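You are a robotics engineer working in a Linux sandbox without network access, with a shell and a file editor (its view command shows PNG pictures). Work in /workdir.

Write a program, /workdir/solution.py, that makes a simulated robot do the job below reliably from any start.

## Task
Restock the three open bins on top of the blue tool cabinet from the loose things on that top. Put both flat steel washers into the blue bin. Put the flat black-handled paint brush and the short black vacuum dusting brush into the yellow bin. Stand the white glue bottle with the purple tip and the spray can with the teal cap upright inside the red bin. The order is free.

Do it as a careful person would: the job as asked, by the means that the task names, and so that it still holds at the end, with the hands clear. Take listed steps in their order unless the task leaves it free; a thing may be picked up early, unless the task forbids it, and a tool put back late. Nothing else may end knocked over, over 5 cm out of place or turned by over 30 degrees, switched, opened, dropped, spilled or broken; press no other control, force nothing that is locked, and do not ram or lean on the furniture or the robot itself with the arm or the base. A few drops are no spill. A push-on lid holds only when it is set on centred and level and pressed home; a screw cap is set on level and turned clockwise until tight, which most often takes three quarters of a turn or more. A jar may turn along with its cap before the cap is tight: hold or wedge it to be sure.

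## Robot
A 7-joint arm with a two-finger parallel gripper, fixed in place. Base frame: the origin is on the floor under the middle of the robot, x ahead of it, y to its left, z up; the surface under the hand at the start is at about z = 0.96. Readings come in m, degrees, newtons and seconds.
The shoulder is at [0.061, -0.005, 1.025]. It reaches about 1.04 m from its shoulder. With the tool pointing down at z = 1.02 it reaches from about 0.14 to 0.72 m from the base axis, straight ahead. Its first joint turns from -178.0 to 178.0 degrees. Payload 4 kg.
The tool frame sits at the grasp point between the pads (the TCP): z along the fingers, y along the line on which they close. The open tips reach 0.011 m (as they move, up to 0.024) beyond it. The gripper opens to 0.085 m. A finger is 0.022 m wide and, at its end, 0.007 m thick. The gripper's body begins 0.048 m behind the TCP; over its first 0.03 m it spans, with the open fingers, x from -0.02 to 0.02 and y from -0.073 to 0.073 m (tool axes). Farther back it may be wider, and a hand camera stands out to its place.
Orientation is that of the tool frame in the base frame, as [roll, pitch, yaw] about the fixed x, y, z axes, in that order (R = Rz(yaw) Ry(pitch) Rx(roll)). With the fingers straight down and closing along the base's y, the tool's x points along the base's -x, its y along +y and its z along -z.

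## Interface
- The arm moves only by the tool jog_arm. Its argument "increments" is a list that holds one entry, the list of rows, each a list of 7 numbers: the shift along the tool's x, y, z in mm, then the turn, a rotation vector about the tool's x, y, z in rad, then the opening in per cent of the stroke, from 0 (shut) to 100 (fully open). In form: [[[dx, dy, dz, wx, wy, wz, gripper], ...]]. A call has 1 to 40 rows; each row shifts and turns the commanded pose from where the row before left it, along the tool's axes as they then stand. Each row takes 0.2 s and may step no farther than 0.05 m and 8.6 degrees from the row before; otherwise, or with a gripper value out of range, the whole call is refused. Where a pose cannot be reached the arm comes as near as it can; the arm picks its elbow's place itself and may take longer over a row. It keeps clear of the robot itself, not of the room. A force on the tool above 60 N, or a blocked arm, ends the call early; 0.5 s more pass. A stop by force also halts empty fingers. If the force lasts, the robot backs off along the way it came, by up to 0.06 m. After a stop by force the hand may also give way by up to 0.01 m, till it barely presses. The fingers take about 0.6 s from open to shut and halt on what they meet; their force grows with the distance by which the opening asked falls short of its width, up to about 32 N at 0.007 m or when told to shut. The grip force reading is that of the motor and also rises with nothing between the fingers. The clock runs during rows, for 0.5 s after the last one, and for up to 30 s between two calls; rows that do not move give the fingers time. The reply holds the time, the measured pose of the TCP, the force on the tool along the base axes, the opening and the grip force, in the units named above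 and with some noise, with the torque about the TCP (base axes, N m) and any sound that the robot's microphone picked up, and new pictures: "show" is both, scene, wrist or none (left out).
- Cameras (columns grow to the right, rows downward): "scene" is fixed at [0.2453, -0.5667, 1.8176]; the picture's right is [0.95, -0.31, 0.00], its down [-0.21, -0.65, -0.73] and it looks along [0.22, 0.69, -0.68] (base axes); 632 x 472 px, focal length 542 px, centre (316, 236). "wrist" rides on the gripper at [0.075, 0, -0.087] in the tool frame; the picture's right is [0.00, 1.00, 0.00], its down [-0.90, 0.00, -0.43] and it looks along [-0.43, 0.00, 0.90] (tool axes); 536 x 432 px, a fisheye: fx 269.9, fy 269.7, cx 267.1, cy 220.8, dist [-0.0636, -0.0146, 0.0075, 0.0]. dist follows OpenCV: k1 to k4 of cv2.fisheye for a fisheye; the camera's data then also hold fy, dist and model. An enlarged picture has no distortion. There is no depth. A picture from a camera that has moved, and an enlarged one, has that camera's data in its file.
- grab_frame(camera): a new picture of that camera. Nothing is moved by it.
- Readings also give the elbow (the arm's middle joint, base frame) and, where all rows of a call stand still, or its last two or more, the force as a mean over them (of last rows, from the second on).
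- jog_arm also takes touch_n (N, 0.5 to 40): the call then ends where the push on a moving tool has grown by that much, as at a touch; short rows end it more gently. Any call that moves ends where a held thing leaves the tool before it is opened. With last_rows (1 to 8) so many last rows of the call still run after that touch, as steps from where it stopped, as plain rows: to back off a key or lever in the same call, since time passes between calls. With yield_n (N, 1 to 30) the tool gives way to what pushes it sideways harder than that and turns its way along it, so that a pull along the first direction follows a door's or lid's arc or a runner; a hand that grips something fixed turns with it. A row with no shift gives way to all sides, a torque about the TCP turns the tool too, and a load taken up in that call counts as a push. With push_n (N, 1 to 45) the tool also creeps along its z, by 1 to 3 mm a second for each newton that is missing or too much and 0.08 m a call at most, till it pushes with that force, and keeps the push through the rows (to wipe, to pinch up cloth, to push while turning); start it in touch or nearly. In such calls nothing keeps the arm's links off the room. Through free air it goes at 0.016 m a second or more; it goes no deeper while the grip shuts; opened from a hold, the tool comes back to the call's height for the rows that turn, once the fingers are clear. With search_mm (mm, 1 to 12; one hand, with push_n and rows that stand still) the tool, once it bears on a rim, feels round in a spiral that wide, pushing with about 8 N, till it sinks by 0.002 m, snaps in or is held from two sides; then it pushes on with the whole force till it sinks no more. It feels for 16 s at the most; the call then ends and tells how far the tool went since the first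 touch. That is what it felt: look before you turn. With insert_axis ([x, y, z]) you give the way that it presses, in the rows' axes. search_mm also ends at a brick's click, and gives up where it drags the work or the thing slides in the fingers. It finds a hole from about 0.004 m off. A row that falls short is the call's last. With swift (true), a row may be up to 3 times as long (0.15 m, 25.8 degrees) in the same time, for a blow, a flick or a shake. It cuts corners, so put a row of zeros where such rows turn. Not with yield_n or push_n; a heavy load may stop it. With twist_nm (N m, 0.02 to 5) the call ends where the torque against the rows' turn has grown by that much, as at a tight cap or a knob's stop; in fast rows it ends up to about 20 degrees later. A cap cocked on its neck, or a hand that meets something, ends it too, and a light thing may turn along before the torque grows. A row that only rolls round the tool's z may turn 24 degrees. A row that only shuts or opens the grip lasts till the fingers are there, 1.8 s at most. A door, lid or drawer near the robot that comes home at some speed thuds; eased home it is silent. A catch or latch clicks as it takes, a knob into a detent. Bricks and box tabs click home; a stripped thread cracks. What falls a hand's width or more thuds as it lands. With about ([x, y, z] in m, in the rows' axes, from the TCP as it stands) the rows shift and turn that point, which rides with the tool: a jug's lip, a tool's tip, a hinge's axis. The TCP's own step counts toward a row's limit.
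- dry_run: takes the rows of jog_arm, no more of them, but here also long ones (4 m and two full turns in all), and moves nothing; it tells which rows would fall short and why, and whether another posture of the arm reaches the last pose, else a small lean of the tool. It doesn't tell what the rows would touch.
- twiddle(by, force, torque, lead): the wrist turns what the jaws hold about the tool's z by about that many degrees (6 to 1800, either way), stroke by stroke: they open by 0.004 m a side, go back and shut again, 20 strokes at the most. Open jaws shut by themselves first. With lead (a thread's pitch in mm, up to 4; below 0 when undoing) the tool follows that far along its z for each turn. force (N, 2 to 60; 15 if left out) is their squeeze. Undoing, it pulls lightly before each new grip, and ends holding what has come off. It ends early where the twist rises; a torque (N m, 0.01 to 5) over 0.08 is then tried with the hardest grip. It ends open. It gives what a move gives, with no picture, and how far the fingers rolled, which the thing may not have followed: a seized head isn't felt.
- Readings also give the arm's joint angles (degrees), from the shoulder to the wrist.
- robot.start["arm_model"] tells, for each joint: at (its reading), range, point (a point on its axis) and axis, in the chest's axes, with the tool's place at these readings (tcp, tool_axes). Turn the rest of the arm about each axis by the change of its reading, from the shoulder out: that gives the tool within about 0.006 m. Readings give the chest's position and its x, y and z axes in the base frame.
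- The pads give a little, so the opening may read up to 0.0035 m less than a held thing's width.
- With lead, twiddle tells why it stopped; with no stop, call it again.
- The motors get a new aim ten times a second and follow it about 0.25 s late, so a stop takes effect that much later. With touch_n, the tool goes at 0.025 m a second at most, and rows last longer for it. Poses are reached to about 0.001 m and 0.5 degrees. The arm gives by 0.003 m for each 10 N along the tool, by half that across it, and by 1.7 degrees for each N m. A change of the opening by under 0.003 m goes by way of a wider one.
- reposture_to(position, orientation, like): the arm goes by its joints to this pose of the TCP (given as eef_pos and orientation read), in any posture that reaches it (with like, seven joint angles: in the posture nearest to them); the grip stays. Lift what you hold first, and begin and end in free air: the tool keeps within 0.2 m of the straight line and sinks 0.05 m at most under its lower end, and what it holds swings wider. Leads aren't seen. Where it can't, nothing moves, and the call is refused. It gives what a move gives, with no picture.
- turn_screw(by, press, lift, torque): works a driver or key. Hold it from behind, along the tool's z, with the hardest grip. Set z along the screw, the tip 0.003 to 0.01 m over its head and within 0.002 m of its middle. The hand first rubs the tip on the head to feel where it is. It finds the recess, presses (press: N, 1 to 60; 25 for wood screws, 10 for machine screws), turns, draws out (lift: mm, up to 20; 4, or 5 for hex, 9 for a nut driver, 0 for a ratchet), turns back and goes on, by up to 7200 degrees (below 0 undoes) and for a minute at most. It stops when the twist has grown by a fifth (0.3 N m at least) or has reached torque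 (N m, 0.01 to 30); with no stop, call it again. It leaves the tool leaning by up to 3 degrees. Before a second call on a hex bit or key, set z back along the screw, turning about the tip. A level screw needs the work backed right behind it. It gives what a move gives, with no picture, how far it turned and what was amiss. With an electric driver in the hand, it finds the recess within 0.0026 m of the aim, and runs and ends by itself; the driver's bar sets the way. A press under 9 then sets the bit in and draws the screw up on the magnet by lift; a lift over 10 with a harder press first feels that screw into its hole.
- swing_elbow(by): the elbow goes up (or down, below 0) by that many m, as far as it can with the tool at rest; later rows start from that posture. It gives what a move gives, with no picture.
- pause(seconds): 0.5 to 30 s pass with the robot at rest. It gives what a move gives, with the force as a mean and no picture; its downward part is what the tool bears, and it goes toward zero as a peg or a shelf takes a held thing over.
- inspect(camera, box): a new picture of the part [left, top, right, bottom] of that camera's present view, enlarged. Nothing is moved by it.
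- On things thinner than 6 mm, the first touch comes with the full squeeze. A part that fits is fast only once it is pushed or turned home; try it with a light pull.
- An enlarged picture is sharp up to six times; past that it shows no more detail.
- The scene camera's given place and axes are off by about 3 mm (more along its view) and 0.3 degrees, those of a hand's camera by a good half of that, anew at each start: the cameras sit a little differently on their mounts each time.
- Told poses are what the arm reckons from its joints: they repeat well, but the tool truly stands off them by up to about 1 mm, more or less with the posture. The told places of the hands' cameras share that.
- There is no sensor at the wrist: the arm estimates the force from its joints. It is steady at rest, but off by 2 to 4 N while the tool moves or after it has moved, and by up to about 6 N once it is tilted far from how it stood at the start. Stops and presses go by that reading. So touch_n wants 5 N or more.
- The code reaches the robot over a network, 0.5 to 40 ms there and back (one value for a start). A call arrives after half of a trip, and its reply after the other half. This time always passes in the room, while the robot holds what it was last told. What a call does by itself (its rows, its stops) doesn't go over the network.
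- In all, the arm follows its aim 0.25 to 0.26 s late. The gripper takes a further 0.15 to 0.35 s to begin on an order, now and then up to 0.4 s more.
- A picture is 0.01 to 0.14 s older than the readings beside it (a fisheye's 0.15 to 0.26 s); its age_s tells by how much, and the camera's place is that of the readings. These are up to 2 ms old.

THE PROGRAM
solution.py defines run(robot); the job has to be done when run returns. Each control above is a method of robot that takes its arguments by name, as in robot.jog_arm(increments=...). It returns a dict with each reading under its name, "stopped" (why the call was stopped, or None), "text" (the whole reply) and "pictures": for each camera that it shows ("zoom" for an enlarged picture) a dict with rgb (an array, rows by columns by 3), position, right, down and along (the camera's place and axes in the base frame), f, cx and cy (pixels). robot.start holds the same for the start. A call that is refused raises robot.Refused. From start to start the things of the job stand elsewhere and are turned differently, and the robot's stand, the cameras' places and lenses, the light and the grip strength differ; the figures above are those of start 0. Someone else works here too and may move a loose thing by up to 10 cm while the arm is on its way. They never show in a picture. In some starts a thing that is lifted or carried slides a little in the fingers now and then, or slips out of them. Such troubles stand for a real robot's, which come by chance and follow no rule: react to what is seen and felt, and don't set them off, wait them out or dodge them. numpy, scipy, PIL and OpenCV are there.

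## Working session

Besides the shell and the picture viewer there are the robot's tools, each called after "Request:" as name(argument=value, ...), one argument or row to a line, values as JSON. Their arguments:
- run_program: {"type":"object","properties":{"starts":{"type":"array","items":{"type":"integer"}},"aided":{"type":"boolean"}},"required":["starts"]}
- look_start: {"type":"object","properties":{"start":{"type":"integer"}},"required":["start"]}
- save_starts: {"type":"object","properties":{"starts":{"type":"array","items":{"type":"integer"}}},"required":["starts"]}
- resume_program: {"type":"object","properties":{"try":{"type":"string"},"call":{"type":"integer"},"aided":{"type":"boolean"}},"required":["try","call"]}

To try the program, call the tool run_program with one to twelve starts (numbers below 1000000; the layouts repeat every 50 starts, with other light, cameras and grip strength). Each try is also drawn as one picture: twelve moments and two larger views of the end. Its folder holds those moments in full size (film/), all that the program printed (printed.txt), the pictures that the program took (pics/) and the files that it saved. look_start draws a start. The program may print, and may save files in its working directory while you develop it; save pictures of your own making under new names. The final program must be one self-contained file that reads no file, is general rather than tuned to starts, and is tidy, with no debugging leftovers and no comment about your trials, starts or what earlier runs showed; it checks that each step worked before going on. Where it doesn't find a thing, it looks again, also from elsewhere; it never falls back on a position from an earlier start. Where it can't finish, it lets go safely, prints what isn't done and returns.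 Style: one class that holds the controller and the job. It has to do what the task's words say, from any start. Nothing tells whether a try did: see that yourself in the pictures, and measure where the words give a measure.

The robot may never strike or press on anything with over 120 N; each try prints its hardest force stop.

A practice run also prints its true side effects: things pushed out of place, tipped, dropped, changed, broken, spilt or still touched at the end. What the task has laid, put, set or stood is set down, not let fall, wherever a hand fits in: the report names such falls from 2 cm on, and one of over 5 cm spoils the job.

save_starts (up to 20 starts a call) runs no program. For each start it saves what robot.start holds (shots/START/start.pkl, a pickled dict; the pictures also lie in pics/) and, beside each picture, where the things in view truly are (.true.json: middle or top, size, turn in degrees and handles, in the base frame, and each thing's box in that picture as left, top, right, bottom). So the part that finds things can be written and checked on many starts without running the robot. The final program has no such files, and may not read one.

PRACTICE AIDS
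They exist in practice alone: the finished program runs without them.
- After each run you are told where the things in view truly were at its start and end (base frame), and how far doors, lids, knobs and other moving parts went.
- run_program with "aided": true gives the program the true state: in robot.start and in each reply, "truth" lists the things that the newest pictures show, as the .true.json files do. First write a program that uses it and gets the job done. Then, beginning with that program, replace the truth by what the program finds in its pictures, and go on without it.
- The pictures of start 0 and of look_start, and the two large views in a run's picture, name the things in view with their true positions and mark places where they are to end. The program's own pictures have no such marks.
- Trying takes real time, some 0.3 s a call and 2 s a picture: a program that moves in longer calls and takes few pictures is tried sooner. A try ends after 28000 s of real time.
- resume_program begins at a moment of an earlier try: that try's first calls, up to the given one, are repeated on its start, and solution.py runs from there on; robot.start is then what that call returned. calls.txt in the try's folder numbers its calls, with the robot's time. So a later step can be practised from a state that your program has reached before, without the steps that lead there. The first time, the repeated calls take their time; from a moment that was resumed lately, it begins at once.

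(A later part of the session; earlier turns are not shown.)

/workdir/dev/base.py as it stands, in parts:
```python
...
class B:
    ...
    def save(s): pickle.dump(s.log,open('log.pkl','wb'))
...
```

Request:
run_program(
  starts=[312,313,314,315,316,317,318,319,321,326,333,347],
)

```text
start 312: the program ran to its end; ended at 302 s after 178 calls; force stops 0; side effects: none; picture: runs/038_start312/film.png
truly, at the start (base frame, m): washer middle [0.54, -0.038, 0.961], turned -173.0 degrees; parts bin middle [0.707, 0.08, 1.022], turned -90.0 degrees; washer middle [0.435, 0.167, 0.961], turned 160.0 degrees; black-handled paint brush middle [0.535, 0.145, 0.966], turned 174.0 degrees; parts bin middle [0.707, 0.3, 1.022], turned -90.0 degrees; black dusting brush attachment middle [0.508, 0.302, 0.979], turned -87.0 degrees; glue bottle middle [0.438, -0.061, 1.047], turned -87.0 degrees; parts bin top [0.707, -0.14, 0.964], turned -90.0 degrees; contact cleaner can middle [0.463, -0.205, 1.041], turned 87.0 degrees
truly, at the end (base frame, m): washer middle [0.738, 0.069, 0.965], turned -129.0 degrees; parts bin middle [0.707, 0.08, 1.022], turned -90.0 degrees; washer middle [0.663, 0.087, 0.965], turned -158.0 degrees; black-handled paint brush middle [0.689, 0.307, 0.97], turned -68.0 degrees; parts bin middle [0.707, 0.3, 1.022], turned -90.0 degrees; black dusting brush attachment middle [0.743, 0.308, 0.991], turned -117.0 degrees; glue bottle middle [0.655, -0.127, 1.051], turned -118.0 degrees; parts bin top [0.707, -0.14, 0.964], turned -90.0 degrees; contact cleaner can middle [0.753, -0.139, 1.045], turned 96.0 degrees; lid middle [0.753, -0.139, 1.117], turned 96.0 degrees; top tool cabinet drawer middle [0.508, 0.08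, 0.841], slid to 0.0 (shut 0.0, open 0.375); parts bin middle [0.707, -0.14, 1.022], turned -90.0 degrees
truly, parts that move: top tool cabinet drawer slides from 0 (shut) to 375 (open) mm: 0 at the start, 0 to 0 on the way, 0 at the end; second tool cabinet drawer slides from 0 (shut) to 375 (open) mm: 0 at the start, 0 to 0 on the way, 0 at the end; third tool cabinet drawer slides from 0 (shut) to 375 (open) mm: 0 at the start, 0 to 0 on the way, 0 at the end

start 313: the program ran to its end; ended at 316 s after 191 calls; force stops 0; side effects: none; picture: runs/038_start313/film.png
truly, at the start (base frame, m): washer middle [0.549, -0.114, 0.961], turned 112.0 degrees; parts bin middle [0.7, 0.007, 1.022], turned 87.0 degrees; washer middle [0.452, -0.097, 0.961], turned -120.0 degrees; black-handled paint brush middle [0.479, 0.002, 0.966], turned -49.0 degrees; parts bin middle [0.707, 0.2, 1.022], turned -90.0 degrees; black dusting brush attachment middle [0.508, 0.202, 0.979], turned -87.0 degrees; glue bottle middle [0.493, -0.158, 1.047], turned 69.0 degrees; contact cleaner can middle [0.431, -0.295, 1.041], turned -49.0 degrees
truly, at the end (base frame, m): washer middle [0.685, 0.051, 0.965], turned -3.0 degrees; parts bin middle [0.7, 0.007, 1.022], turned 87.0 degrees; washer middle [0.734, 0.02, 0.965], turned -1.0 degrees; black-handled paint brush middle [0.704, 0.209, 0.97], turned -68.0 degrees; parts bin middle [0.707, 0.2, 1.022], turned -90.0 degrees; black dusting brush attachment middle [0.702, 0.21, 0.995], turned -56.0 degrees; glue bottle middle [0.607, -0.218, 1.051], turned 107.0 degrees; parts bin top [0.663, -0.224, 0.964], turned 95.0 degrees; contact cleaner can middle [0.704, -0.218, 1.045], turned 40.0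 degrees; lid middle [0.704, -0.218, 1.117], turned 40.0 degrees; parts bin middle [0.663, -0.224, 1.022], turned 95.0 degrees; top tool cabinet drawer middle [0.508, -0.02, 0.841], slid to 0.0 (shut 0.0, open 0.375); toothbrush middle [0.705, 0.158, 0.972], turned 0.0 degrees
truly, parts that move: top tool cabinet drawer slides from 0 (shut) to 375 (open) mm: 0 at the start, 0 to 0 on the way, 0 at the end

start 314: the program ran to its end; ended at 323 s after 188 calls; force stops 0; side effects: none; picture: runs/038_start314/film.png
truly, at the start (base frame, m): washer middle [0.405, 0.1, 0.961], turned -92.0 degrees; parts bin middle [0.657, 0.03, 1.022], turned -90.0 degrees; washer middle [0.42, 0.045, 0.961], turned 92.0 degrees; black-handled paint brush middle [0.498, 0.042, 0.966], turned -178.0 degrees; parts bin middle [0.657, 0.25, 1.022], turned -90.0 degrees; black dusting brush attachment middle [0.458, 0.252, 0.979], turned -87.0 degrees; glue bottle middle [0.484, -0.115, 1.047], turned -12.0 degrees; parts bin top [0.657, -0.19, 0.964], turned -90.0 degrees; contact cleaner can middle [0.447, -0.251, 1.041], turned -13.0 degrees; lid middle [0.447, -0.251, 1.113], turned -13.0 degrees; top tool cabinet drawer middle [0.458, 0.03, 0.841], slid to 0.0 (shut 0.0, open 0.375)
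truly, at the end (base frame, m): washer middle [0.63, 0.0, 0.965], turned -178.0 degrees; parts bin middle [0.657, 0.03, 1.022], turned -90.0 degrees; washer middle [0.693, 0.042, 0.965], turned 23.0 degrees; black-handled paint brush middle [0.636, 0.261, 0.97], turned -68.0 degrees; parts bin middle [0.657, 0.25, 1.022], turned -90.0 degrees; black dusting brush attachment middle [0.674, 0.248, 0.989], turned -64.0 degrees; glue bottle middle [0.607, -0.175, 1.051], turned -64.0 degrees; parts bin top [0.657, -0.19, 0.964], turned -90.0 degrees; contact cleaner can middle [0.708, -0.196, 1.045], turned -35.0 degrees; lid middle [0.708, -0.196, 1.117], turned -35.0 degrees; top tool cabinet drawer middle [0.458, 0.03, 0.841], slid to 0.0 (shut 0.0, open 0.375); parts bin middle [0.657, -0.19, 1.022], turned -90.0 degrees
truly, parts that move: top tool cabinet drawer slides from 0 (shut) to 375 (open) mm: 0 at the start, 0 to 0 on the way, 0 at the end

start 315: the program ran to its end; ended at 377 s after 213 calls; force stops 0; side effects: none; picture: runs/038_start315/film.png
truly, at the start (base frame, m): washer middle [0.474, 0.038, 0.961], turned -23.0 degrees; parts bin middle [0.741, 0.029, 1.022], turned 4.0 degrees; washer middle [0.621, -0.083, 0.961], turned 14.0 degrees; black-handled paint brush middle [0.592, 0.036, 0.966], turned 180.0 degrees; parts bin middle [0.757, 0.25, 1.022], turned -90.0 degrees; black dusting brush attachment middle [0.558, 0.252, 0.979], turned -87.0 degrees; glue bottle middle [0.57, -0.126, 1.047], turned 174.0 degrees; parts bin top [0.757, -0.19, 0.964], turned -90.0 degrees; contact cleaner can middle [0.568, -0.215, 1.041], turned -122.0 degrees; lid middle [0.568, -0.215, 1.113], turned -122.0 degrees
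truly, at the end (base frame, m): washer middle [0.788, 0.042, 0.965], turned -17.0 degrees; parts bin middle [0.741, 0.029, 1.022], turned 4.0 degrees; washer middle [0.755, -0.008, 0.965], turned -56.0 degrees; black-handled paint brush middle [0.738, 0.244, 0.97], turned -87.0 degrees; parts bin middle [0.757, 0.25, 1.022], turned -90.0 degrees; black dusting brush attachment middle [0.743, 0.276, 0.987], turned -72.0 degrees; glue bottle middle [0.709, -0.177, 1.051], turned 133.0 degrees; parts bin top [0.757, -0.19, 0.964], turned -90.0 degrees; contact cleaner can middle [0.802, -0.192, 1.045], turned -170.0 degrees; lid middle [0.802, -0.192, 1.117], turned -170.0 degrees; toothbrush middle [0.755, 0.208, 0.972], turned 0.0 degrees; top tool cabinet drawer middle [0.558, 0.03, 0.841], slid to 0.0 (shut 0.0, open 0.375); parts bin middle [0.757, -0.19, 1.022], turned -90.0 degrees
truly, parts that move: top tool cabinet drawer slides from 0 (shut) to 375 (open) mm: 0 at the start, 0 to 0 on the way, 0 at the end; second tool cabinet drawer slides from 0 (shut) to 375 (open) mm: 0 at the start, 0 to 0 on the way, 0 at the end; third tool cabinet drawer slides from 0 (shut) to 375 (open) mm: 0 at the start, 0 to 0 on the way, 0 at the end

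start 316: the program ran to its end; ended at 297 s after 178 calls; force stops 0; side effects: none; picture: runs/038_start316/film.png
truly, at the start (base frame, m): washer middle [0.39, 0.111, 0.961], turned -123.0 degrees; parts bin middle [0.657, 0.08, 1.022], turned -90.0 degrees; washer middle [0.383, 0.238, 0.961], turned -70.0 degrees; black-handled paint brush middle [0.471, 0.169, 0.966], turned 173.0 degrees; parts bin middle [0.657, 0.3, 1.022], turned -90.0 degrees; black dusting brush attachment middle [0.458, 0.302, 0.979], turned -87.0 degrees; glue bottle middle [0.425, -0.034, 1.047], turned 12.0 degrees; parts bin top [0.627, -0.138, 0.964], turned 84.0 degrees; contact cleaner can middle [0.396, -0.194, 1.041], turned -21.0 degrees
truly, at the end (base frame, m): washer middle [0.688, 0.069, 0.965], turned -172.0 degrees; parts bin middle [0.657, 0.08, 1.022], turned -90.0 degrees; washer middle [0.604, 0.079, 0.965], turned -121.0 degrees; black-handled paint brush middle [0.655, 0.319, 0.97], turned -109.0 degrees; parts bin middle [0.657, 0.3, 1.022], turned -90.0 degrees; black dusting brush attachment middle [0.62, 0.29, 0.984], turned -56.0 degrees; glue bottle middle [0.576, -0.119, 1.051], turned 59.0 degrees; parts bin top [0.627, -0.138, 0.964], turned 84.0 degrees; contact cleaner can middle [0.675, -0.146, 1.045], turned -30.0 degrees; lid middle [0.675, -0.146, 1.117], turned -30.0 degrees; parts bin middle [0.627, -0.138, 1.022], turned 84.0 degrees; top tool cabinet drawer middle [0.458, 0.08, 0.841], slid to 0.0 (shut 0.0, open 0.375)
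truly, parts that move: top tool cabinet drawer slides from 0 (shut) to 375 (open) mm: 0 at the start, 0 to 0 on the way, 0 at the end; second tool cabinet drawer slides from 0 (shut) to 375 (open) mm: 0 at the start, 0 to 0 on the way, 0 at the end; third tool cabinet drawer slides from 0 (shut) to 375 (open) mm: 0 at the start, 0 to 0 on the way, 0 at the end

start 317: the program ran to its end; ended at 429 s after 330 calls; force stops 0; side effects: washer was dropped, not set down; washer was let fall 17 cm into its place; picture: runs/038_start317/film.png
truly, at the start (base frame, m): washer middle [0.446, -0.037, 0.961], turned -160.0 degrees; parts bin middle [0.707, 0.08, 1.022], turned -90.0 degrees; washer middle [0.432, -0.097, 0.961], turned -124.0 degrees; black-handled paint brush middle [0.422, 0.171, 0.966], turned -174.0 degrees; parts bin middle [0.707, 0.3, 1.022], turned -90.0 degrees; black dusting brush attachment middle [0.508, 0.302, 0.979], turned -87.0 degrees; glue bottle middle [0.541, 0.091, 1.047], turned 77.0 degrees; parts bin top [0.672, -0.123, 0.964], turned 105.0 degrees; contact cleaner can middle [0.437, -0.208, 1.041], turned 59.0 degrees; lid middle [0.437, -0.208, 1.113], turned 59.0 degrees; parts bin middle [0.672, -0.123, 1.022], turned 105.0 degrees
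truly, at the end (base frame, m): washer middle [0.754, 0.079, 0.965], turned -174.0 degrees; parts bin middle [0.707, 0.08, 1.022], turned -90.0 degrees; washer middle [0.654, 0.079, 0.965], turned -140.0 degrees; black-handled paint brush middle [0.687, 0.307, 0.97], turned -69.0 degrees; parts bin middle [0.707, 0.3, 1.022], turned -90.0 degrees; black dusting brush attachment middle [0.7, 0.304, 0.994], turned -49.0 degrees; glue bottle middle [0.617, -0.123, 1.051], turned 82.0 degrees; contact cleaner can middle [0.721, -0.111, 1.045], turned 116.0 degrees; lid middle [0.721, -0.111, 1.117], turned 116.0 degrees; parts bin middle [0.672, -0.123, 1.022], turned 105.0 degrees; top tool cabinet drawer middle [0.508, 0.08, 0.841], slid to 0.0 (shut 0.0, open 0.375); toothbrush middle [0.705, 0.258, 0.972], turned 0.0 degrees
truly, parts that move: top tool cabinet drawer slides from 0 (shut) to 375 (open) mm: 0 at the start, 0 to 0 on the way, 0 at the end; second tool cabinet drawer slides from 0 (shut) to 375 (open) mm: 0 at the start, 0 to 0 on the way, 0 at the end
Looking again: the glue bottle slipped out of the fingers.
Looking again: the washer slipped out of the fingers.
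Looking again: the washer slipped out of the fingers.
Looking again: the hand has no room for the washer.

start 318: the program ran to its end; ended at 297 s after 178 calls; force stops 0; side effects: none; picture: runs/038_start318/film.png
truly, at the start (base frame, m): washer middle [0.472, 0.126, 0.961], turned -127.0 degrees; parts bin middle [0.707, 0.03, 1.022], turned -90.0 degrees; washer middle [0.436, 0.088, 0.961], turned 128.0 degrees; black-handled paint brush middle [0.541, 0.091, 0.966], turned -175.0 degrees; parts bin middle [0.707, 0.25, 1.022], turned -90.0 degrees; black dusting brush attachment middle [0.508, 0.252, 0.979], turned -87.0 degrees; glue bottle middle [0.424, -0.021, 1.047], turned 111.0 degrees; contact cleaner can middle [0.464, -0.259, 1.041], turned 56.0 degrees; lid middle [0.464, -0.259, 1.113], turned 56.0 degrees; parts bin middle [0.665, -0.165, 1.022], turned 88.0 degrees
truly, at the end (base frame, m): washer middle [0.661, 0.03, 0.965], turned -24.0 degrees; parts bin middle [0.707, 0.03, 1.022], turned -90.0 degrees; washer middle [0.737, 0.019, 0.965], turned 105.0 degrees; black-handled paint brush middle [0.7, 0.264, 0.97], turned -71.0 degrees; parts bin middle [0.707, 0.25, 1.022], turned -90.0 degrees; black dusting brush attachment middle [0.741, 0.263, 0.99], turned -112.0 degrees; glue bottle middle [0.616, -0.15, 1.051], turned 121.0 degrees; parts bin top [0.665, -0.165, 0.964], turned 88.0 degrees; contact cleaner can middle [0.716, -0.166, 1.045], turned 34.0 degrees; lid middle [0.716, -0.166, 1.117], turned 34.0 degrees; parts bin middle [0.665, -0.165, 1.022], turned 88.0 degrees; top tool cabinet drawer middle [0.508, 0.03, 0.841], slid to 0.0 (shut 0.0, open 0.375)
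truly, parts that move: top tool cabinet drawer slides from 0 (shut) to 375 (open) mm: 0 at the start, 0 to 0 on the way, 0 at the end; second tool cabinet drawer slides from 0 (shut) to 375 (open) mm: 0 at the start, 0 to 0 on the way, 0 at the end

start 319: the program ran to its end; ended at 1259 s after 630 calls; force stops 0; side effects: contact cleaner tipped; contact cleaner on the floor; contact cleaner/cap on the floor; contact cleaner/cap was pushed out of place; contact cleaner/cap came off; contact cleaner was dropped, not set down; picture: runs/038_start319/film.png
truly, at the start (base frame, m): washer middle [0.562, -0.036, 0.961], turned -125.0 degrees; parts bin middle [0.657, 0.08, 1.022], turned -90.0 degrees; washer middle [0.452, 0.148, 0.961], turned -131.0 degrees; black-handled paint brush middle [0.531, 0.2, 0.966], turned -90.0 degrees; parts bin middle [0.657, 0.3, 1.022], turned -90.0 degrees; black dusting brush attachment middle [0.458, 0.302, 0.979], turned -87.0 degrees; glue bottle middle [0.459, -0.053, 1.047], turned -125.0 degrees; parts bin top [0.657, -0.14, 0.964], turned -90.0 degrees; contact cleaner can middle [0.481, -0.164, 1.041], turned -153.0 degrees
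truly, at the end (base frame, m): washer middle [0.687, 0.054, 0.965], turned 76.0 degrees; parts bin middle [0.657, 0.08, 1.022], turned -90.0 degrees; washer middle [0.667, 0.116, 0.965], turned 13.0 degrees; black-handled paint brush middle [0.652, 0.302, 0.97], turned -90.0 degrees; parts bin middle [0.657, 0.3, 1.022], turned -90.0 degrees; black dusting brush attachment middle [0.655, 0.321, 0.994], turned -57.0 degrees; glue bottle middle [0.7, -0.123, 1.051], turned -144.0 degrees; parts bin top [0.657, -0.14, 0.964], turned -90.0 degrees; top tool cabinet drawer middle [0.458, 0.08, 0.841], slid to 0.0 (shut 0.0, open 0.375); toothbrush middle [0.655, 0.258, 0.972], turned 0.0 degrees; parts bin middle [0.657, -0.14, 1.022], turned -90.0 degrees
truly, parts that move: top tool cabinet drawer slides from 0 (shut) to 375 (open) mm: 0 at the start, 0 to 0 on the way, 0 at the end; second tool cabinet drawer slides from 0 (shut) to 375 (open) mm: 0 at the start, 0 to 0 on the way, 0 at the end; third tool cabinet drawer slides from 0 (shut) to 375 (open) mm: 0 at the start, 0 to 0 on the way, 0 at the end
Looking again: the spray can slipped out of the fingers.
Looking again: the washer slipped out of the fingers.
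Looking again: a spray can is not to be seen.
Looking again: a spray can is not to be seen.
Looking again: a spray can is not to be seen.
Looking again: a spray can is not to be seen.
Looking again: a spray can is not to be seen.
Not done: 1 spray can for the red bin.

start 321: the program ran to its end; ended at 394 s after 234 calls; force stops 0; side effects: none; picture: runs/038_start321/film.png
truly, at the start (base frame, m): washer middle [0.491, 0.168, 0.961], turned 51.0 degrees; parts bin middle [0.644, 0.007, 1.022], turned -95.0 degrees; washer middle [0.548, -0.165, 0.961], turned 53.0 degrees; black-handled paint brush middle [0.685, 0.129, 0.966], turned -89.0 degrees; parts bin middle [0.707, 0.25, 1.022], turned -90.0 degrees; black dusting brush attachment middle [0.508, 0.252, 0.979], turned -87.0 degrees; glue bottle middle [0.438, 0.052, 1.047], turned 83.0 degrees; contact cleaner can middle [0.488, -0.239, 1.041], turned -179.0 degrees; lid middle [0.488, -0.239, 1.113], turned -179.0 degrees
truly, at the end (base frame, m): washer middle [0.676, 0.034, 0.965], turned -18.0 degrees; parts bin middle [0.644, 0.007, 1.022], turned -95.0 degrees; washer middle [0.615, 0.0, 0.965], turned 89.0 degrees; black-handled paint brush middle [0.711, 0.264, 0.97], turned -68.0 degrees; parts bin middle [0.707, 0.25, 1.022], turned -90.0 degrees; black dusting brush attachment middle [0.742, 0.253, 0.992], turned -47.0 degrees; glue bottle middle [0.651, -0.173, 1.051], turned 30.0 degrees; contact cleaner can middle [0.754, -0.191, 1.045], turned 177.0 degrees; lid middle [0.754, -0.191, 1.117], turned 177.0 degrees; toothbrush middle [0.705, 0.208, 0.972], turned 0.0 degrees; top tool cabinet drawer middle [0.508, 0.03, 0.841], slid to 0.0 (shut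 0.0, open 0.375); parts bin middle [0.707, -0.19, 1.022], turned -90.0 degrees
truly, parts that move: top tool cabinet drawer slides from 0 (shut) to 375 (open) mm: 0 at the start, 0 to 0 on the way, 0 at the end; second tool cabinet drawer slides from 0 (shut) to 375 (open) mm: 0 at the start, 0 to 0 on the way, 0 at the end; third tool cabinet drawer slides from 0 (shut) to 375 (open) mm: 0 at the start, 0 to 0 on the way, 0 at the end
Looking again: the hand has no room for the paint brush.

start 326: the program ran to its end; ended at 325 s after 205 calls; force stops 0; side effects: none; picture: runs/038_start326/film.png
truly, at the start (base frame, m): washer middle [0.372, 0.091, 0.961], turned -12.0 degrees; parts bin middle [0.657, 0.08, 1.022], turned -90.0 degrees; washer middle [0.46, 0.029, 0.961], turned 47.0 degrees; black-handled paint brush middle [0.531, 0.2, 0.966], turned -90.0 degrees; parts bin middle [0.657, 0.3, 1.022], turned -90.0 degrees; black dusting brush attachment middle [0.458, 0.302, 0.979], turned -87.0 degrees; glue bottle middle [0.467, -0.079, 1.047], turned 62.0 degrees; parts bin top [0.657, -0.14, 0.964], turned -90.0 degrees; contact cleaner can middle [0.381, -0.21, 1.041], turned 108.0 degrees
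truly, at the end (base frame, m): washer middle [0.612, 0.07, 0.965], turned -51.0 degrees; parts bin middle [0.657, 0.08, 1.022], turned -90.0 degrees; washer middle [0.682, 0.08, 0.965], turned 96.0 degrees; black-handled paint brush middle [0.643, 0.31, 0.97], turned -68.0 degrees; parts bin middle [0.657, 0.3, 1.022], turned -90.0 degrees; black dusting brush attachment middle [0.704, 0.3, 0.992], turned -90.0 degrees; glue bottle middle [0.607, -0.125, 1.051], turned 51.0 degrees; parts bin top [0.657, -0.14, 0.964], turned -90.0 degrees; contact cleaner can middle [0.702, -0.145, 1.045], turned 65.0 degrees; lid middle [0.702, -0.145, 1.117], turned 65.0 degrees; top tool cabinet drawer middle [0.458, 0.08, 0.841], slid to 0.0 (shut 0.0, open 0.375); parts bin middle [0.657, -0.14, 1.022], turned -90.0 degrees
truly, parts that move: top tool cabinet drawer slides from 0 (shut) to 375 (open) mm: 0 at the start, 0 to 0 on the way, 0 at the end; second tool cabinet drawer slides from 0 (shut) to 375 (open) mm: 0 at the start, 0 to 0 on the way, 0 at the end; third tool cabinet drawer slides from 0 (shut) to 375 (open) mm: 0 at the start, 0 to 0 on the way, 0 at the end

start 333: the program ran to its end; ended at 296 s after 177 calls; force stops 0; side effects: none; picture: runs/038_start333/film.png
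truly, at the start (base frame, m): washer middle [0.369, -0.149, 0.961], turned 164.0 degrees; parts bin middle [0.657, -0.02, 1.022], turned -90.0 degrees; washer middle [0.375, 0.076, 0.961], turned 72.0 degrees; black-handled paint brush middle [0.466, 0.071, 0.966], turned -6.0 degrees; parts bin middle [0.657, 0.2, 1.022], turned -90.0 degrees; black dusting brush attachment middle [0.458, 0.202, 0.979], turned -87.0 degrees; glue bottle middle [0.374, -0.081, 1.047], turned -114.0 degrees; parts bin top [0.657, -0.24, 0.964], turned -90.0 degrees; contact cleaner can middle [0.447, -0.296, 1.041], turned 72.0 degrees; lid middle [0.447, -0.296, 1.113], turned 72.0 degrees; parts bin middle [0.657, -0.24, 1.022], turned -90.0 degrees
truly, at the end (base frame, m): washer middle [0.603, -0.016, 0.965], turned -160.0 degrees; parts bin middle [0.657, -0.02, 1.022], turned -90.0 degrees; washer middle [0.686, 0.016, 0.965], turned 150.0 degrees; black-handled paint brush middle [0.649, 0.211, 0.97], turned -69.0 degrees; parts bin middle [0.657, 0.2, 1.022], turned -90.0 degrees; black dusting brush attachment middle [0.69, 0.21, 0.989], turned -112.0 degrees; glue bottle middle [0.601, -0.224, 1.051], turned -104.0 degrees; contact cleaner can middle [0.704, -0.241, 1.045], turned 64.0 degrees; lid middle [0.704, -0.241, 1.117], turned 64.0 degrees; top tool cabinet drawer middle [0.458, -0.02, 0.841], slid to 0.0 (shut 0.0, open 0.375); parts bin middle [0.657, -0.24, 1.022], turned -90.0 degrees
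truly, parts that move: top tool cabinet drawer slides from 0 (shut) to 375 (open) mm: 0 at the start, 0 to 0 on the way, 0 at the end; second tool cabinet drawer slides from 0 (shut) to 375 (open) mm: 0 at the start, 0 to 0 on the way, 0 at the end; third tool cabinet drawer slides from 0 (shut) to 375 (open) mm: 0 at the start, 0 to 0 on the way, 0 at the end

start 347: the program ran to its end; ended at 398 s after 291 calls; force stops 0; side effects: none; picture: runs/038_start347/film.png
truly, at the start (base frame, m): washer middle [0.519, 0.035, 0.961], turned 66.0 degrees; parts bin middle [0.757, 0.03, 1.022], turned -90.0 degrees; washer middle [0.487, 0.085, 0.961], turned -123.0 degrees; black-handled paint brush middle [0.581, 0.04, 0.966], turned 174.0 degrees; parts bin middle [0.757, 0.25, 1.022], turned -90.0 degrees; black dusting brush attachment middle [0.558, 0.252, 0.979], turned -87.0 degrees; glue bottle middle [0.475, -0.061, 1.047], turned -102.0 degrees; contact cleaner can middle [0.493, -0.231, 1.041], turned 159.0 degrees; lid middle [0.493, -0.231, 1.113], turned 159.0 degrees
truly, at the end (base frame, m): washer middle [0.718, 0.016, 0.965], turned 50.0 degrees; parts bin middle [0.757, 0.03, 1.022], turned -90.0 degrees; washer middle [0.784, 0.047, 0.965], turned -97.0 degrees; black-handled paint brush middle [0.748, 0.254, 0.97], turned 89.0 degrees; parts bin middle [0.757, 0.25, 1.022], turned -90.0 degrees; black dusting brush attachment middle [0.77, 0.273, 0.991], turned -64.0 degrees; glue bottle middle [0.658, -0.2, 1.051], turned -121.0 degrees; contact cleaner can middle [0.757, -0.184, 1.045], turned 111.0 degrees; lid middle [0.757, -0.184, 1.117], turned 111.0 degrees; parts bin middle [0.715, -0.197, 1.022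], turned -72.0 degrees; top tool cabinet drawer middle [0.558, 0.03, 0.841], slid to 0.0 (shut 0.0, open 0.375)
truly, parts that move: top tool cabinet drawer slides from 0 (shut) to 375 (open) mm: 0 at the start, 0 to 0 on the way, 0 at the end; second tool cabinet drawer slides from 0 (shut) to 375 (open) mm: 0 at the start, 0 to 0 on the way, 0 at the end; third tool cabinet drawer slides from 0 (shut) to 375 (open) mm: 0 at the start, 0 to 0 on the way, 0 at the end
Looking again: the paint brush slipped out of the fingers.
Looking again: the hand has no room for the paint brush.
Looking again: the washer slipped out of the fingers.
```

```bash
cd /workdir; ls runs | tail -14; ls runs/038_start319 runs/038_start319/film; sed -n 1,75p runs/038_start319/calls.txt | cut -c1-220
```

```text
037_start210
037_start211
038_start312
038_start313
038_start314
038_start315
038_start316
038_start317
038_start318
038_start319
038_start321
038_start326
038_start333
038_start347
runs/038_start319:
calls.txt
film
film.png
pics
printed.txt
solution.py

runs/038_start319/film:
00_0s.png
01_104s.png
02_246s.png
03_452s.png
04_623s.png
05_757s.png
06_837s.png
07_947s.png
08_1063s.png
09_1168s.png
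10_1189s.png
11_1259s.png
1 6.9 s jog_arm
2 6.9 s grab_frame
3 7.0 s grab_frame
4 9.1 s jog_arm
5 9.2 s grab_frame
6 9.2 s inspect
7 10.8 s jog_arm
8 10.8 s grab_frame
9 10.9 s inspect
10 12.4 s jog_arm
11 12.5 s grab_frame
12 12.5 s inspect
13 14.1 s jog_arm
14 14.1 s grab_frame
15 14.1 s inspect
16 15.7 s jog_arm
17 15.7 s grab_frame
18 15.8 s inspect
19 15.8 s grab_frame
20 30.9 s jog_arm
21 30.9 s grab_frame
22 30.9 s grab_frame
23 31.0 s inspect
24 33.4 s jog_arm
25 33.4 s grab_frame
26 33.5 s grab_frame
27 33.5 s inspect
28 35.9 s jog_arm
29 35.9 s grab_frame
30 36.0 s grab_frame
31 36.0 s inspect
32 39.6 s jog_arm
33 41.2 s reposture_to
34 41.2 s grab_frame
35 41.3 s grab_frame
36 46.9 s jog_arm
37 46.9 s grab_frame
38 47.0 s grab_frame
39 50.9 s jog_arm
40 50.9 s grab_frame
41 51.0 s grab_frame
42 52.4 s jog_arm
43 53.9 s jog_arm
44 55.8 s jog_arm
45 55.9 s grab_frame
46 58.5 s jog_arm
47 60.5 s jog_arm
48 60.5 s grab_frame
49 60.5 s inspect
50 62.1 s jog_arm
51 62.1 s grab_frame
52 62.2 s inspect
53 63.8 s jog_arm
54 63.8 s grab_frame
55 63.8 s inspect
56 65.4 s jog_arm
57 65.4 s grab_frame
58 65.5 s inspect
59 67.1 s jog_arm
60 67.1 s grab_frame
61 67.2 s inspect
62 67.2 s grab_frame
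63 79.9 s jog_arm
64 79.9 s grab_frame
65 80.0 s grab_frame
66 80.0 s inspect
67 82.6 s jog_arm
68 82.7 s grab_frame
69 82.7 s grab_frame
70 82.8 s inspect
71 85.2 s jog_arm
72 85.2 s grab_frame
73 85.3 s grab_frame
74 85.3 s inspect
75 86.8 s jog_arm
```

View /workdir/runs/038_start319/film.png

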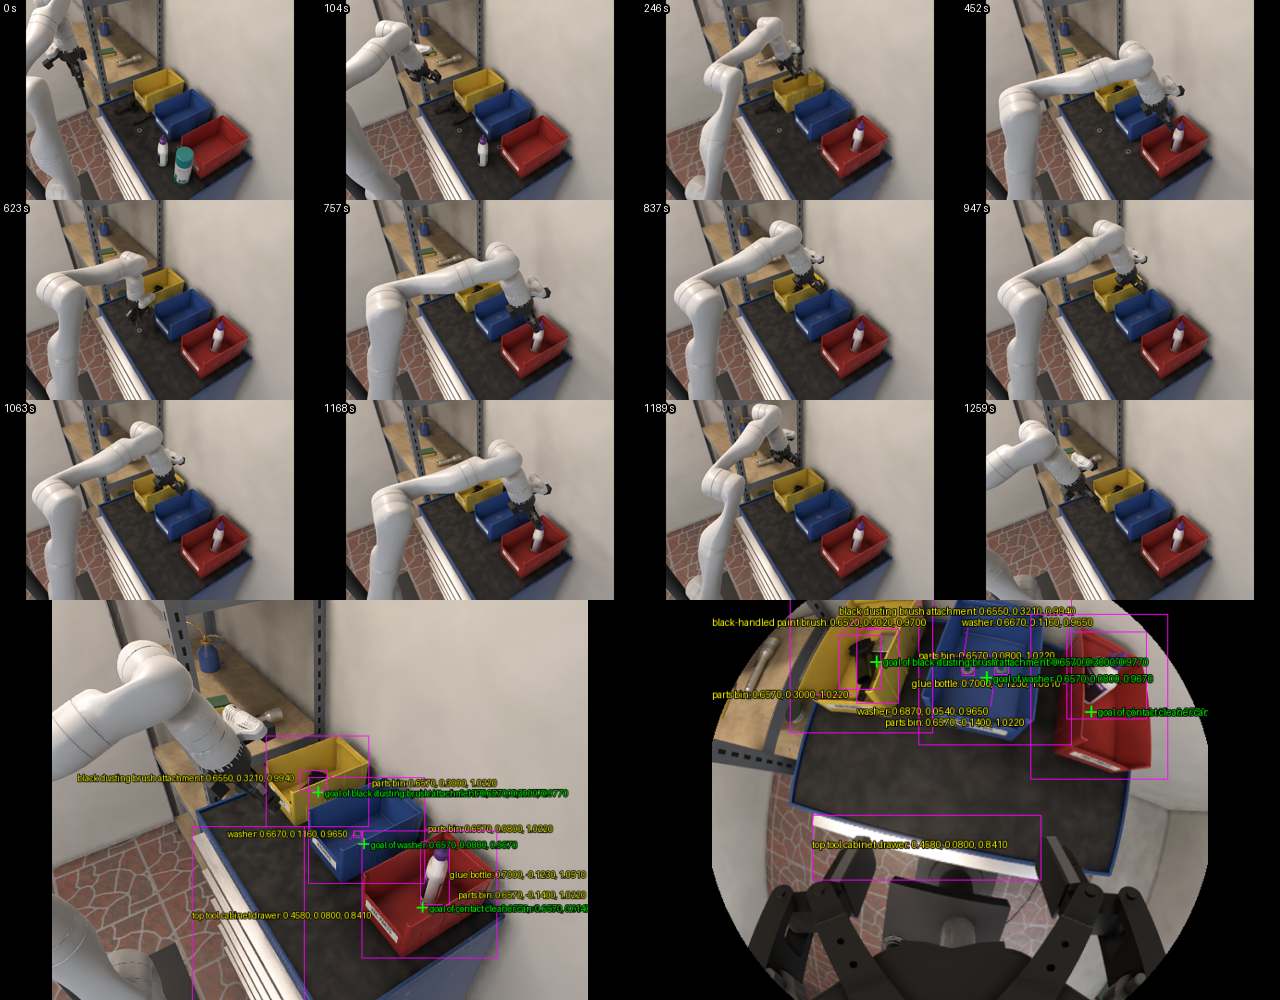

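```bash
cd /workdir; ls runs/038_start319/pics | sed -n 1,90p | tr '\n' ' '; echo; ls runs/038_start317/pics | wc -l; cat dev/build.sh; ls dev
```

```text
000_scene.json 000_scene.png 000_wrist.json 000_wrist.png 003_wrist.json 003_wrist.png 004_scene.json 004_scene.png 006_wrist.json 006_wrist.png 007_zoom.json 007_zoom.png 009_wrist.json 009_wrist.png 010_zoom.json 010_zoom.png 013_wrist.json 013_wrist.png 014_zoom.json 014_zoom.png 016_wrist.json 016_wrist.png 017_zoom.json 017_zoom.png 019_wrist.json 019_wrist.png 020_zoom.json 020_zoom.png 021_scene.json 021_scene.png 024_wrist.json 024_wrist.png 025_scene.json 025_scene.png 026_zoom.json 026_zoom.png 028_wrist.json 028_wrist.png 029_scene.json 029_scene.png 030_zoom.json 030_zoom.png 032_wrist.json 032_wrist.png 033_scene.json 033_scene.png 034_zoom.json 034_zoom.png 038_wrist.json 038_wrist.png 039_scene.json 039_scene.png 042_wrist.json 042_wrist.png 043_scene.json 043_scene.png 045_wrist.json 045_wrist.png 046_scene.json 046_scene.png 050_wrist.json 050_wrist.png 054_wrist.json 054_wrist.png 055_zoom.json 055_zoom.png 057_wrist.json 057_wrist.png 058_zoom.json 058_zoom.png 061_wrist.json 061_wrist.png 062_zoom.json 062_zoom.png 064_wrist.json 064_wrist.png 065_zoom.json 065_zoom.png 067_wrist.json 067_wrist.png 068_zoom.json 068_zoom.png 069_scene.json 069_scene.png 072_wrist.json 072_wrist.png 073_scene.json 073_scene.png 074_zoom.json 074_zoom.png 
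366
#!/bin/bash
# usage: build.sh [tail names...]
cd /workdir
cat src/[a-y]_*.py > solution.py
for t in "$@"; do cat dev/tail_$t.py >> solution.py; done
python3 -c "import ast;ast.parse(open('/workdir/solution.py').read())"
avg.py
base.py
binviews.pkl
build.sh
core.py
draw.py
ed.py
el.py
ev.py
exp.py
feat.py
final.sh
lastzoom.py
lay.pkl
lib.py
ls.py
ls2.py
m.py
m_scene_0.png
m_scene_18.png
m_scene_27.png
m_scene_36.png
m_scene_45.png
m_scene_9.png
m_wrist_0.png
m_wrist_18.png
m_wrist_27.png
m_wrist_36.png
m_wrist_45.png
m_wrist_9.png
mkbin.py
mklay.py
mksag.py
mont.py
o2.py
o3.py
ortho.py
ov.py
replay.py
sag.pkl
sb.py
showc.py
t1.py
t2.py
tail_can.py
tail_carry.py
tail_drag.py
tail_fall.py
tail_gap.py
tail_log.py
tail_truth.py
tail_wash.py
tbin.py
tf.py
tgap.py
tplan.py
tr.py
traise.py
tround.py
tround2.py
tsag.py
v.png
wa.py
wb.py
wg.py
wims.pkl
wstat.py
zs.py
```

```bash
cd /workdir; python3 - <<'E'
from PIL import Image, ImageDraw
names=['043_scene','045_wrist','046_scene','050_wrist','054_wrist','069_scene']
W=Image.new('RGB',(632*3,472*2))
for i,n in enumerate(names):
    im=Image.open(f'runs/038_start319/pics/{n}.png').convert('RGB')
    ImageDraw.Draw(im).text((4,4),n,fill=(255,255,0))
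    W.paste(im,(632*(i%3),472*(i//3)))
W.save('dev/v.png')
E
cat runs/038_start319/pics/050_wrist.json; cat dev/tail_log.py; cat dev/replay.py | head -60
```

```text
{"position": [0.4607, -0.161, 1.2255], "right": [-0.057, -0.9984, -0.0009], "down": [-0.9171, 0.0527, -0.3953], "along": [0.3947, -0.0217, -0.9185], "f": 269.9, "cx": 267.1, "cy": 220.8, "fy": 269.7, "dist": [-0.0636, -0.0146, 0.0075, 0.0], "model": "fisheye", "age_s": 0.189}

import pickle as _pickle, time as _time, traceback as _tb
NAMES={'black dusting brush attachment':'dusting brush','black-handled paint brush':'paint brush','contact cleaner can':'spray can','glue bottle':'glue bottle','parts bin':'bin','washer':'washer','toothbrush':'toothbrush'}
def truth_bodies(things):
    out=[]
    for t in things:
        k=NAMES.get(t['name'])
        if not k: continue
        c=t.get('centre',t.get('top')); yaw=np.radians(t['yaw'])
        if k=='dusting brush': b=body(k,ground(c[0],c[1],yaw+np.radians(87))@shift(0,0.0145),lying(0.018,-1.9))
        elif k=='toothbrush': b=body(k,ground(c[0],c[1],yaw,0.004),solids=[(0,0,0.0085,0.095,0.0075,0.0085,0)])
        else: b=body(k,ground(c[0],c[1],yaw+np.pi/2))
        if not any(o.kind==k and np.linalg.norm(o.base[:2,3]-b.base[:2,3])<0.005 for o in out): out.append(b)
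    return out
class Spy:
    def __init__(s,robot):
        s._r=robot; s.start=robot.start; s.Refused=robot.Refused; s.f=open('notes.txt','w'); s.log=[]; s.truth=[]; s.n=0
    def __getattr__(s,name):
        def call(**kw):
            r=getattr(s._r,name)(**kw); s.n+=1
            s.log.append((name,kw,r))
            if r.get('truth'): s.truth=r['truth']
            if 'eef_pos' in r:
                o={k:v for k,v in kw.items() if k!='increments'}
                print(f"#{s.n}",name,len(kw['increments'][0]) if 'increments' in kw else '',o or '','t',r['clock'],r['eef_pos'],r['orientation'],'F',r['force'],'w',r['gripper_width'],r['finger_force'],'q',[round(v) for v in r['joint angles']],r['stopped'] or '',[l for l in r['text'].split('\n') if 'heard' in l or 'short' in l] or '',file=s.f,flush=True)
            else: print(f"#{s.n}",name,kw,file=s.f,flush=True)
            return r
        return call
class Logged(Restocker):
    def note(s,*w):
        print('   ',f'[{_time.process_time():.0f}]',*[round(float(x),3) if isinstance(x,(float,np.floating)) else x.round(3).tolist() if isinstance(x,np.ndarray) else x for x in w],file=s.robot.f,flush=True)
def run(robot):
    spy=Spy(robot)
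    try: Dev(spy).run()
    except Exception: _tb.print_exc(); _tb.print_exc(file=spy.f)
    finally:
        spy.f.flush(); _pickle.dump((dict(robot.start),[(n,k,dict(r)) for n,k,r in spy.log]),open('log.pkl','wb'))
Dev=Logged
import os; os.environ['OMP_NUM_THREADS']=os.environ['OPENBLAS_NUM_THREADS']='1'
from lib import *
LAY=pickle.load(open('/workdir/dev/lay.pkl','rb'))
def replay(d):
    """yields (call no, R, view, truth bodies, raw truth) with R holding true bins and tall things"""
    st,L=pickle.load(open(d+'/log.pkl','rb')); s=int(d.split('start')[-1])%50
    R=Restocker(types.SimpleNamespace(start=st)); cab,bins,things=LAY[s]
    R.cabinet=body('cabinet',cab.base); R.bins={c:body('bin',b.base) for c,b in bins.items()}; tall={t.kind:body(t.kind,t.base) for t in things if t.kind in TALL}
    for i,(n,k,r) in enumerate(L,1):
        if 'eef_pos' in r: R.reading=r
        if n in('grab_frame','inspect'):
            T=truth_bodies(r['truth']); tall.update({t.kind:t for t in T if t.kind in TALL}); R.things=list(tall.values())
            v=R.view(list(r['pictures'].values())[0],k['camera']=='wrist'); v['zoom']=n=='inspect'
            yield i,R,v,T,r['truth']
def runs(pats): return sorted(sum((glob.glob('/workdir/runs/'+p) for p in pats),[]))
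def onmat(raw,word): return [t for t in raw if word in t['name'] and t['centre'][2]<{'paint':0.9675,'dusting':0.981,'washer':0.9625}[word]]
```

View /workdir/dev/v.png

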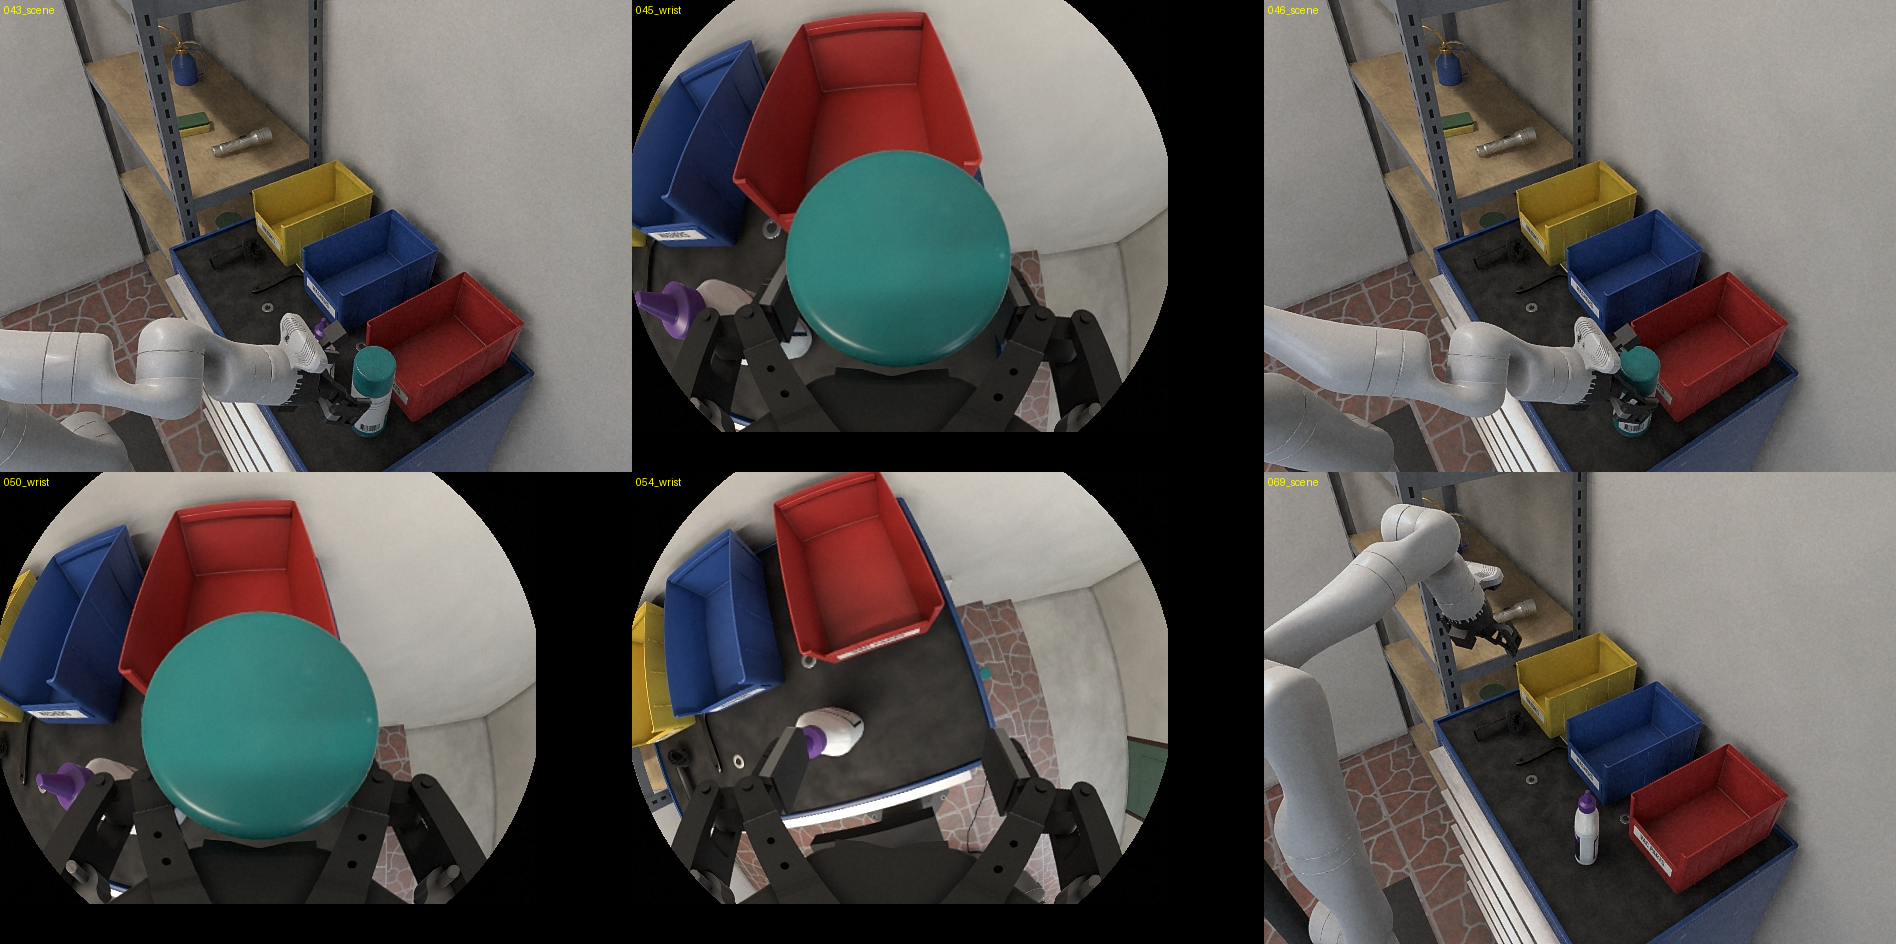

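```bash
cd /workdir; sed -n 150,330p runs/038_start317/calls.txt | awk '{printf "%s:%s:%s ", $1,$2,substr($4,1,4)}'; echo; ls runs/038_start317/pics | grep zoom.png | tr '\n' ' '; cat dev/wstat.py; cat dev/tail_wash.py
```

```text
150:218.1:jog_ 151:224.0:jog_ 152:229.0:jog_ 153:230.5:jog_ 154:234.2:jog_ 155:235.8:jog_ 156:236.5:repo 157:236.6:grab 158:236.6:grab 159:236.6:insp 160:238.6:jog_ 161:239.6:repo 162:239.6:grab 163:239.6:grab 164:239.8:insp 165:244.1:jog_ 166:244.2:grab 167:244.2:grab 168:247.9:jog_ 169:247.9:grab 170:247.9:grab 171:249.7:jog_ 172:251.4:jog_ 173:253.3:jog_ 174:256.9:jog_ 175:263.0:jog_ 176:267.4:jog_ 177:268.5:jog_ 178:270.1:jog_ 179:271.7:jog_ 180:275.2:jog_ 181:276.7:jog_ 182:276.7:grab 183:276.8:grab 184:276.8:insp 185:280.2:jog_ 186:280.2:grab 187:280.3:grab 188:280.4:insp 189:286.1:jog_ 190:286.1:grab 191:286.1:grab 192:289.5:jog_ 193:289.5:grab 194:289.5:grab 195:291.8:jog_ 196:292.9:jog_ 197:298.8:jog_ 198:300.4:jog_ 199:302.5:jog_ 200:306.5:jog_ 201:308.9:jog_ 202:308.9:grab 203:308.9:insp 204:310.5:jog_ 205:310.5:grab 206:310.5:insp 207:312.1:jog_ 208:313.5:repo 209:313.5:grab 210:313.6:insp 211:315.1:jog_ 212:315.1:grab 213:315.1:insp 214:316.7:jog_ 215:317.4:repo 216:317.4:grab 217:317.5:insp 218:317.5:grab 219:321.8:jog_ 220:321.8:grab 221:321.9:grab 222:321.9:insp 223:324.1:jog_ 224:324.2:grab 225:324.2:grab 226:324.2:insp 227:326.5:jog_ 228:326.5:grab 229:326.5:grab 230:326.6:insp 231:330.1:jog_ 232:330.2:grab 233:330.2:grab 234:330.4:insp 235:334.6:jog_ 236:334.6:grab 237:334.7:grab 238:338.0:jog_ 239:338.0:grab 240:338.0:grab 241:340.3:jog_ 242:341.4:jog_ 243:342.9:jog_ 244:344.4:jog_ 245:346.6:jog_ 246:349.5:jog_ 247:349.5:grab 248:349.5:insp 249:351.0:jog_ 250:351.1:grab 251:351.1:insp 252:352.6:jog_ 253:352.6:grab 254:352.6:insp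 255:354.2:jog_ 256:354.2:grab 257:354.2:insp 258:355.8:jog_ 259:355.8:grab 260:355.8:insp 261:355.8:grab 262:359.6:jog_ 263:359.6:grab 264:359.6:grab 265:359.7:insp 266:361.8:jog_ 267:361.8:grab 268:361.8:grab 269:361.9:insp 270:364.2:jog_ 271:364.2:grab 272:364.2:grab 273:364.3:insp 274:367.5:jog_ 275:367.6:grab 276:367.6:grab 277:367.7:insp 278:371.0:jog_ 279:371.1:grab 280:371.1:grab 281:374.3:jog_ 282:374.3:grab 283:374.4:grab 284:376.7:jog_ 285:377.8:jog_ 286:379.1:jog_ 287:380.4:jog_ 288:382.5:jog_ 289:387.4:jog_ 290:393.1:jog_ 291:397.8:jog_ 292:399.3:jog_ 293:402.8:jog_ 294:405.3:jog_ 295:405.3:grab 296:405.3:grab 297:405.4:insp 298:407.1:jog_ 299:407.1:grab 300:407.1:grab 301:407.3:insp 302:411.5:jog_ 303:411.5:grab 304:411.5:insp 305:413.1:jog_ 306:413.1:grab 307:413.1:insp 308:414.7:jog_ 309:414.7:grab 310:414.7:insp 311:416.2:jog_ 312:416.2:grab 313:416.3:insp 314:417.8:jog_ 315:417.8:grab 316:417.9:insp 317:417.9:grab 318:421.4:jog_ 319:421.4:grab 320:421.5:grab 321:421.5:insp 322:423.6:jog_ 323:423.6:grab 324:423.7:grab 325:423.7:insp 326:426.0:jog_ 327:426.0:grab 328:426.1:grab 329:426.1:insp 330:428.9:jog_ 
007_zoom.png 010_zoom.png 015_zoom.png 020_zoom.png 023_zoom.png 029_zoom.png 033_zoom.png 037_zoom.png 068_zoom.png 086_zoom.png 089_zoom.png 092_zoom.png 097_zoom.png 100_zoom.png 106_zoom.png 110_zoom.png 114_zoom.png 142_zoom.png 146_zoom.png 156_zoom.png 178_zoom.png 183_zoom.png 204_zoom.png 208_zoom.png 224_zoom.png 227_zoom.png 231_zoom.png 234_zoom.png 238_zoom.png 243_zoom.png 247_zoom.png 251_zoom.png 255_zoom.png 269_zoom.png 272_zoom.png 275_zoom.png 278_zoom.png 281_zoom.png 287_zoom.png 291_zoom.png 295_zoom.png 299_zoom.png 320_zoom.png 324_zoom.png 327_zoom.png 330_zoom.png 333_zoom.png 336_zoom.png 339_zoom.png 344_zoom.png 348_zoom.png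 352_zoom.png import glob,re,sys
for d in sorted(glob.glob('/workdir/runs/'+sys.argv[1])):
    L=open(d+'/notes.txt').read().split('\n'); out=[]; kind=None; cur=None
    for line in L:
        m=re.search(r'\] plan (.*?) \[',line)
        if m: kind=m[1]
        m=re.match(r'#(\d+) jog_arm (\d+) .* t ([\d.]+) \[(.*?)\].* w ([\d.]+) ([\d.]+) q',line)
        if not m or kind!='washer': continue
        w,f,t=float(m[5]),float(m[6]),float(m[3]); z=float(m[4].split(',')[2])
        if cur is None and 0.0224<w<0.025 and f>3: cur=[t,f,w]
        elif cur and 'left the tool' in line:
            out.append(f"X({cur[1]:.0f}N w{cur[2]*1e3:.1f} {t-cur[0]:.0f}s z{z:.2f})"); cur=None
        elif cur and w>0.027: out.append(f"ok({cur[1]:.0f}N)"); cur=None
    print(d[-12:-8]+d[-3:],*out)


class Dev(Logged):
    def run(s):
        s.survey(); out={}
        for i in range(12):
            sq=[0.0215,0.0195,0.016][i%3]
            JOB['washer']=JOB['washer']._replace(squeeze=[0.0255,0.0215,sq][:2+(i%3>0)])
            ws=[t for t in s.things if t.kind=='washer' and not s.bin_of(t)]
            if not ws: s.survey(); ws=[t for t in s.things if t.kind=='washer']
            hi=s.obstacles()[0]
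            th=max(ws,key=lambda t:distance(t.base[None,:3,3]+(0,0,0.05),hi)[0]); st='a'; f=0
            try:
                grip,ch=s.approach(th); st='p'; s.pick(th,grip); f=s.reading['finger_force']
                (gate,),_,_=s.placings(th,grip[None],ch[None])
                gate=shift(-0.13)@gate
                for k in range(2):
                    st=f'c{k}'; s.travel(gate,s.opening); s.travel(shift(z=LIFT)@s.held.origin,s.opening)
                st='ok'; s.put_back(); s.things.append(th)
            except RuntimeError as e:
                st+='!'+str(e)[11:16]
                if s.held: s.put_back()
                s.survey()
            out.setdefault(sq,[]).append(f'{st}/{f:.0f}')
        for k,v in out.items(): print(k,*v)
```

```bash
cd /workdir; python3 dev/wstat.py '03[1-7]_*' 2>&1 | grep -i -E "slip|left|lost" | cut -c1-220 | head -50; grep -l -i "dropped\|let fall" runs/*/printed.txt | head; ls runs/037_start204
```

```text
calls.txt
film
film.png
log.pkl
notes.txt
pics
printed.txt
solution.py
```

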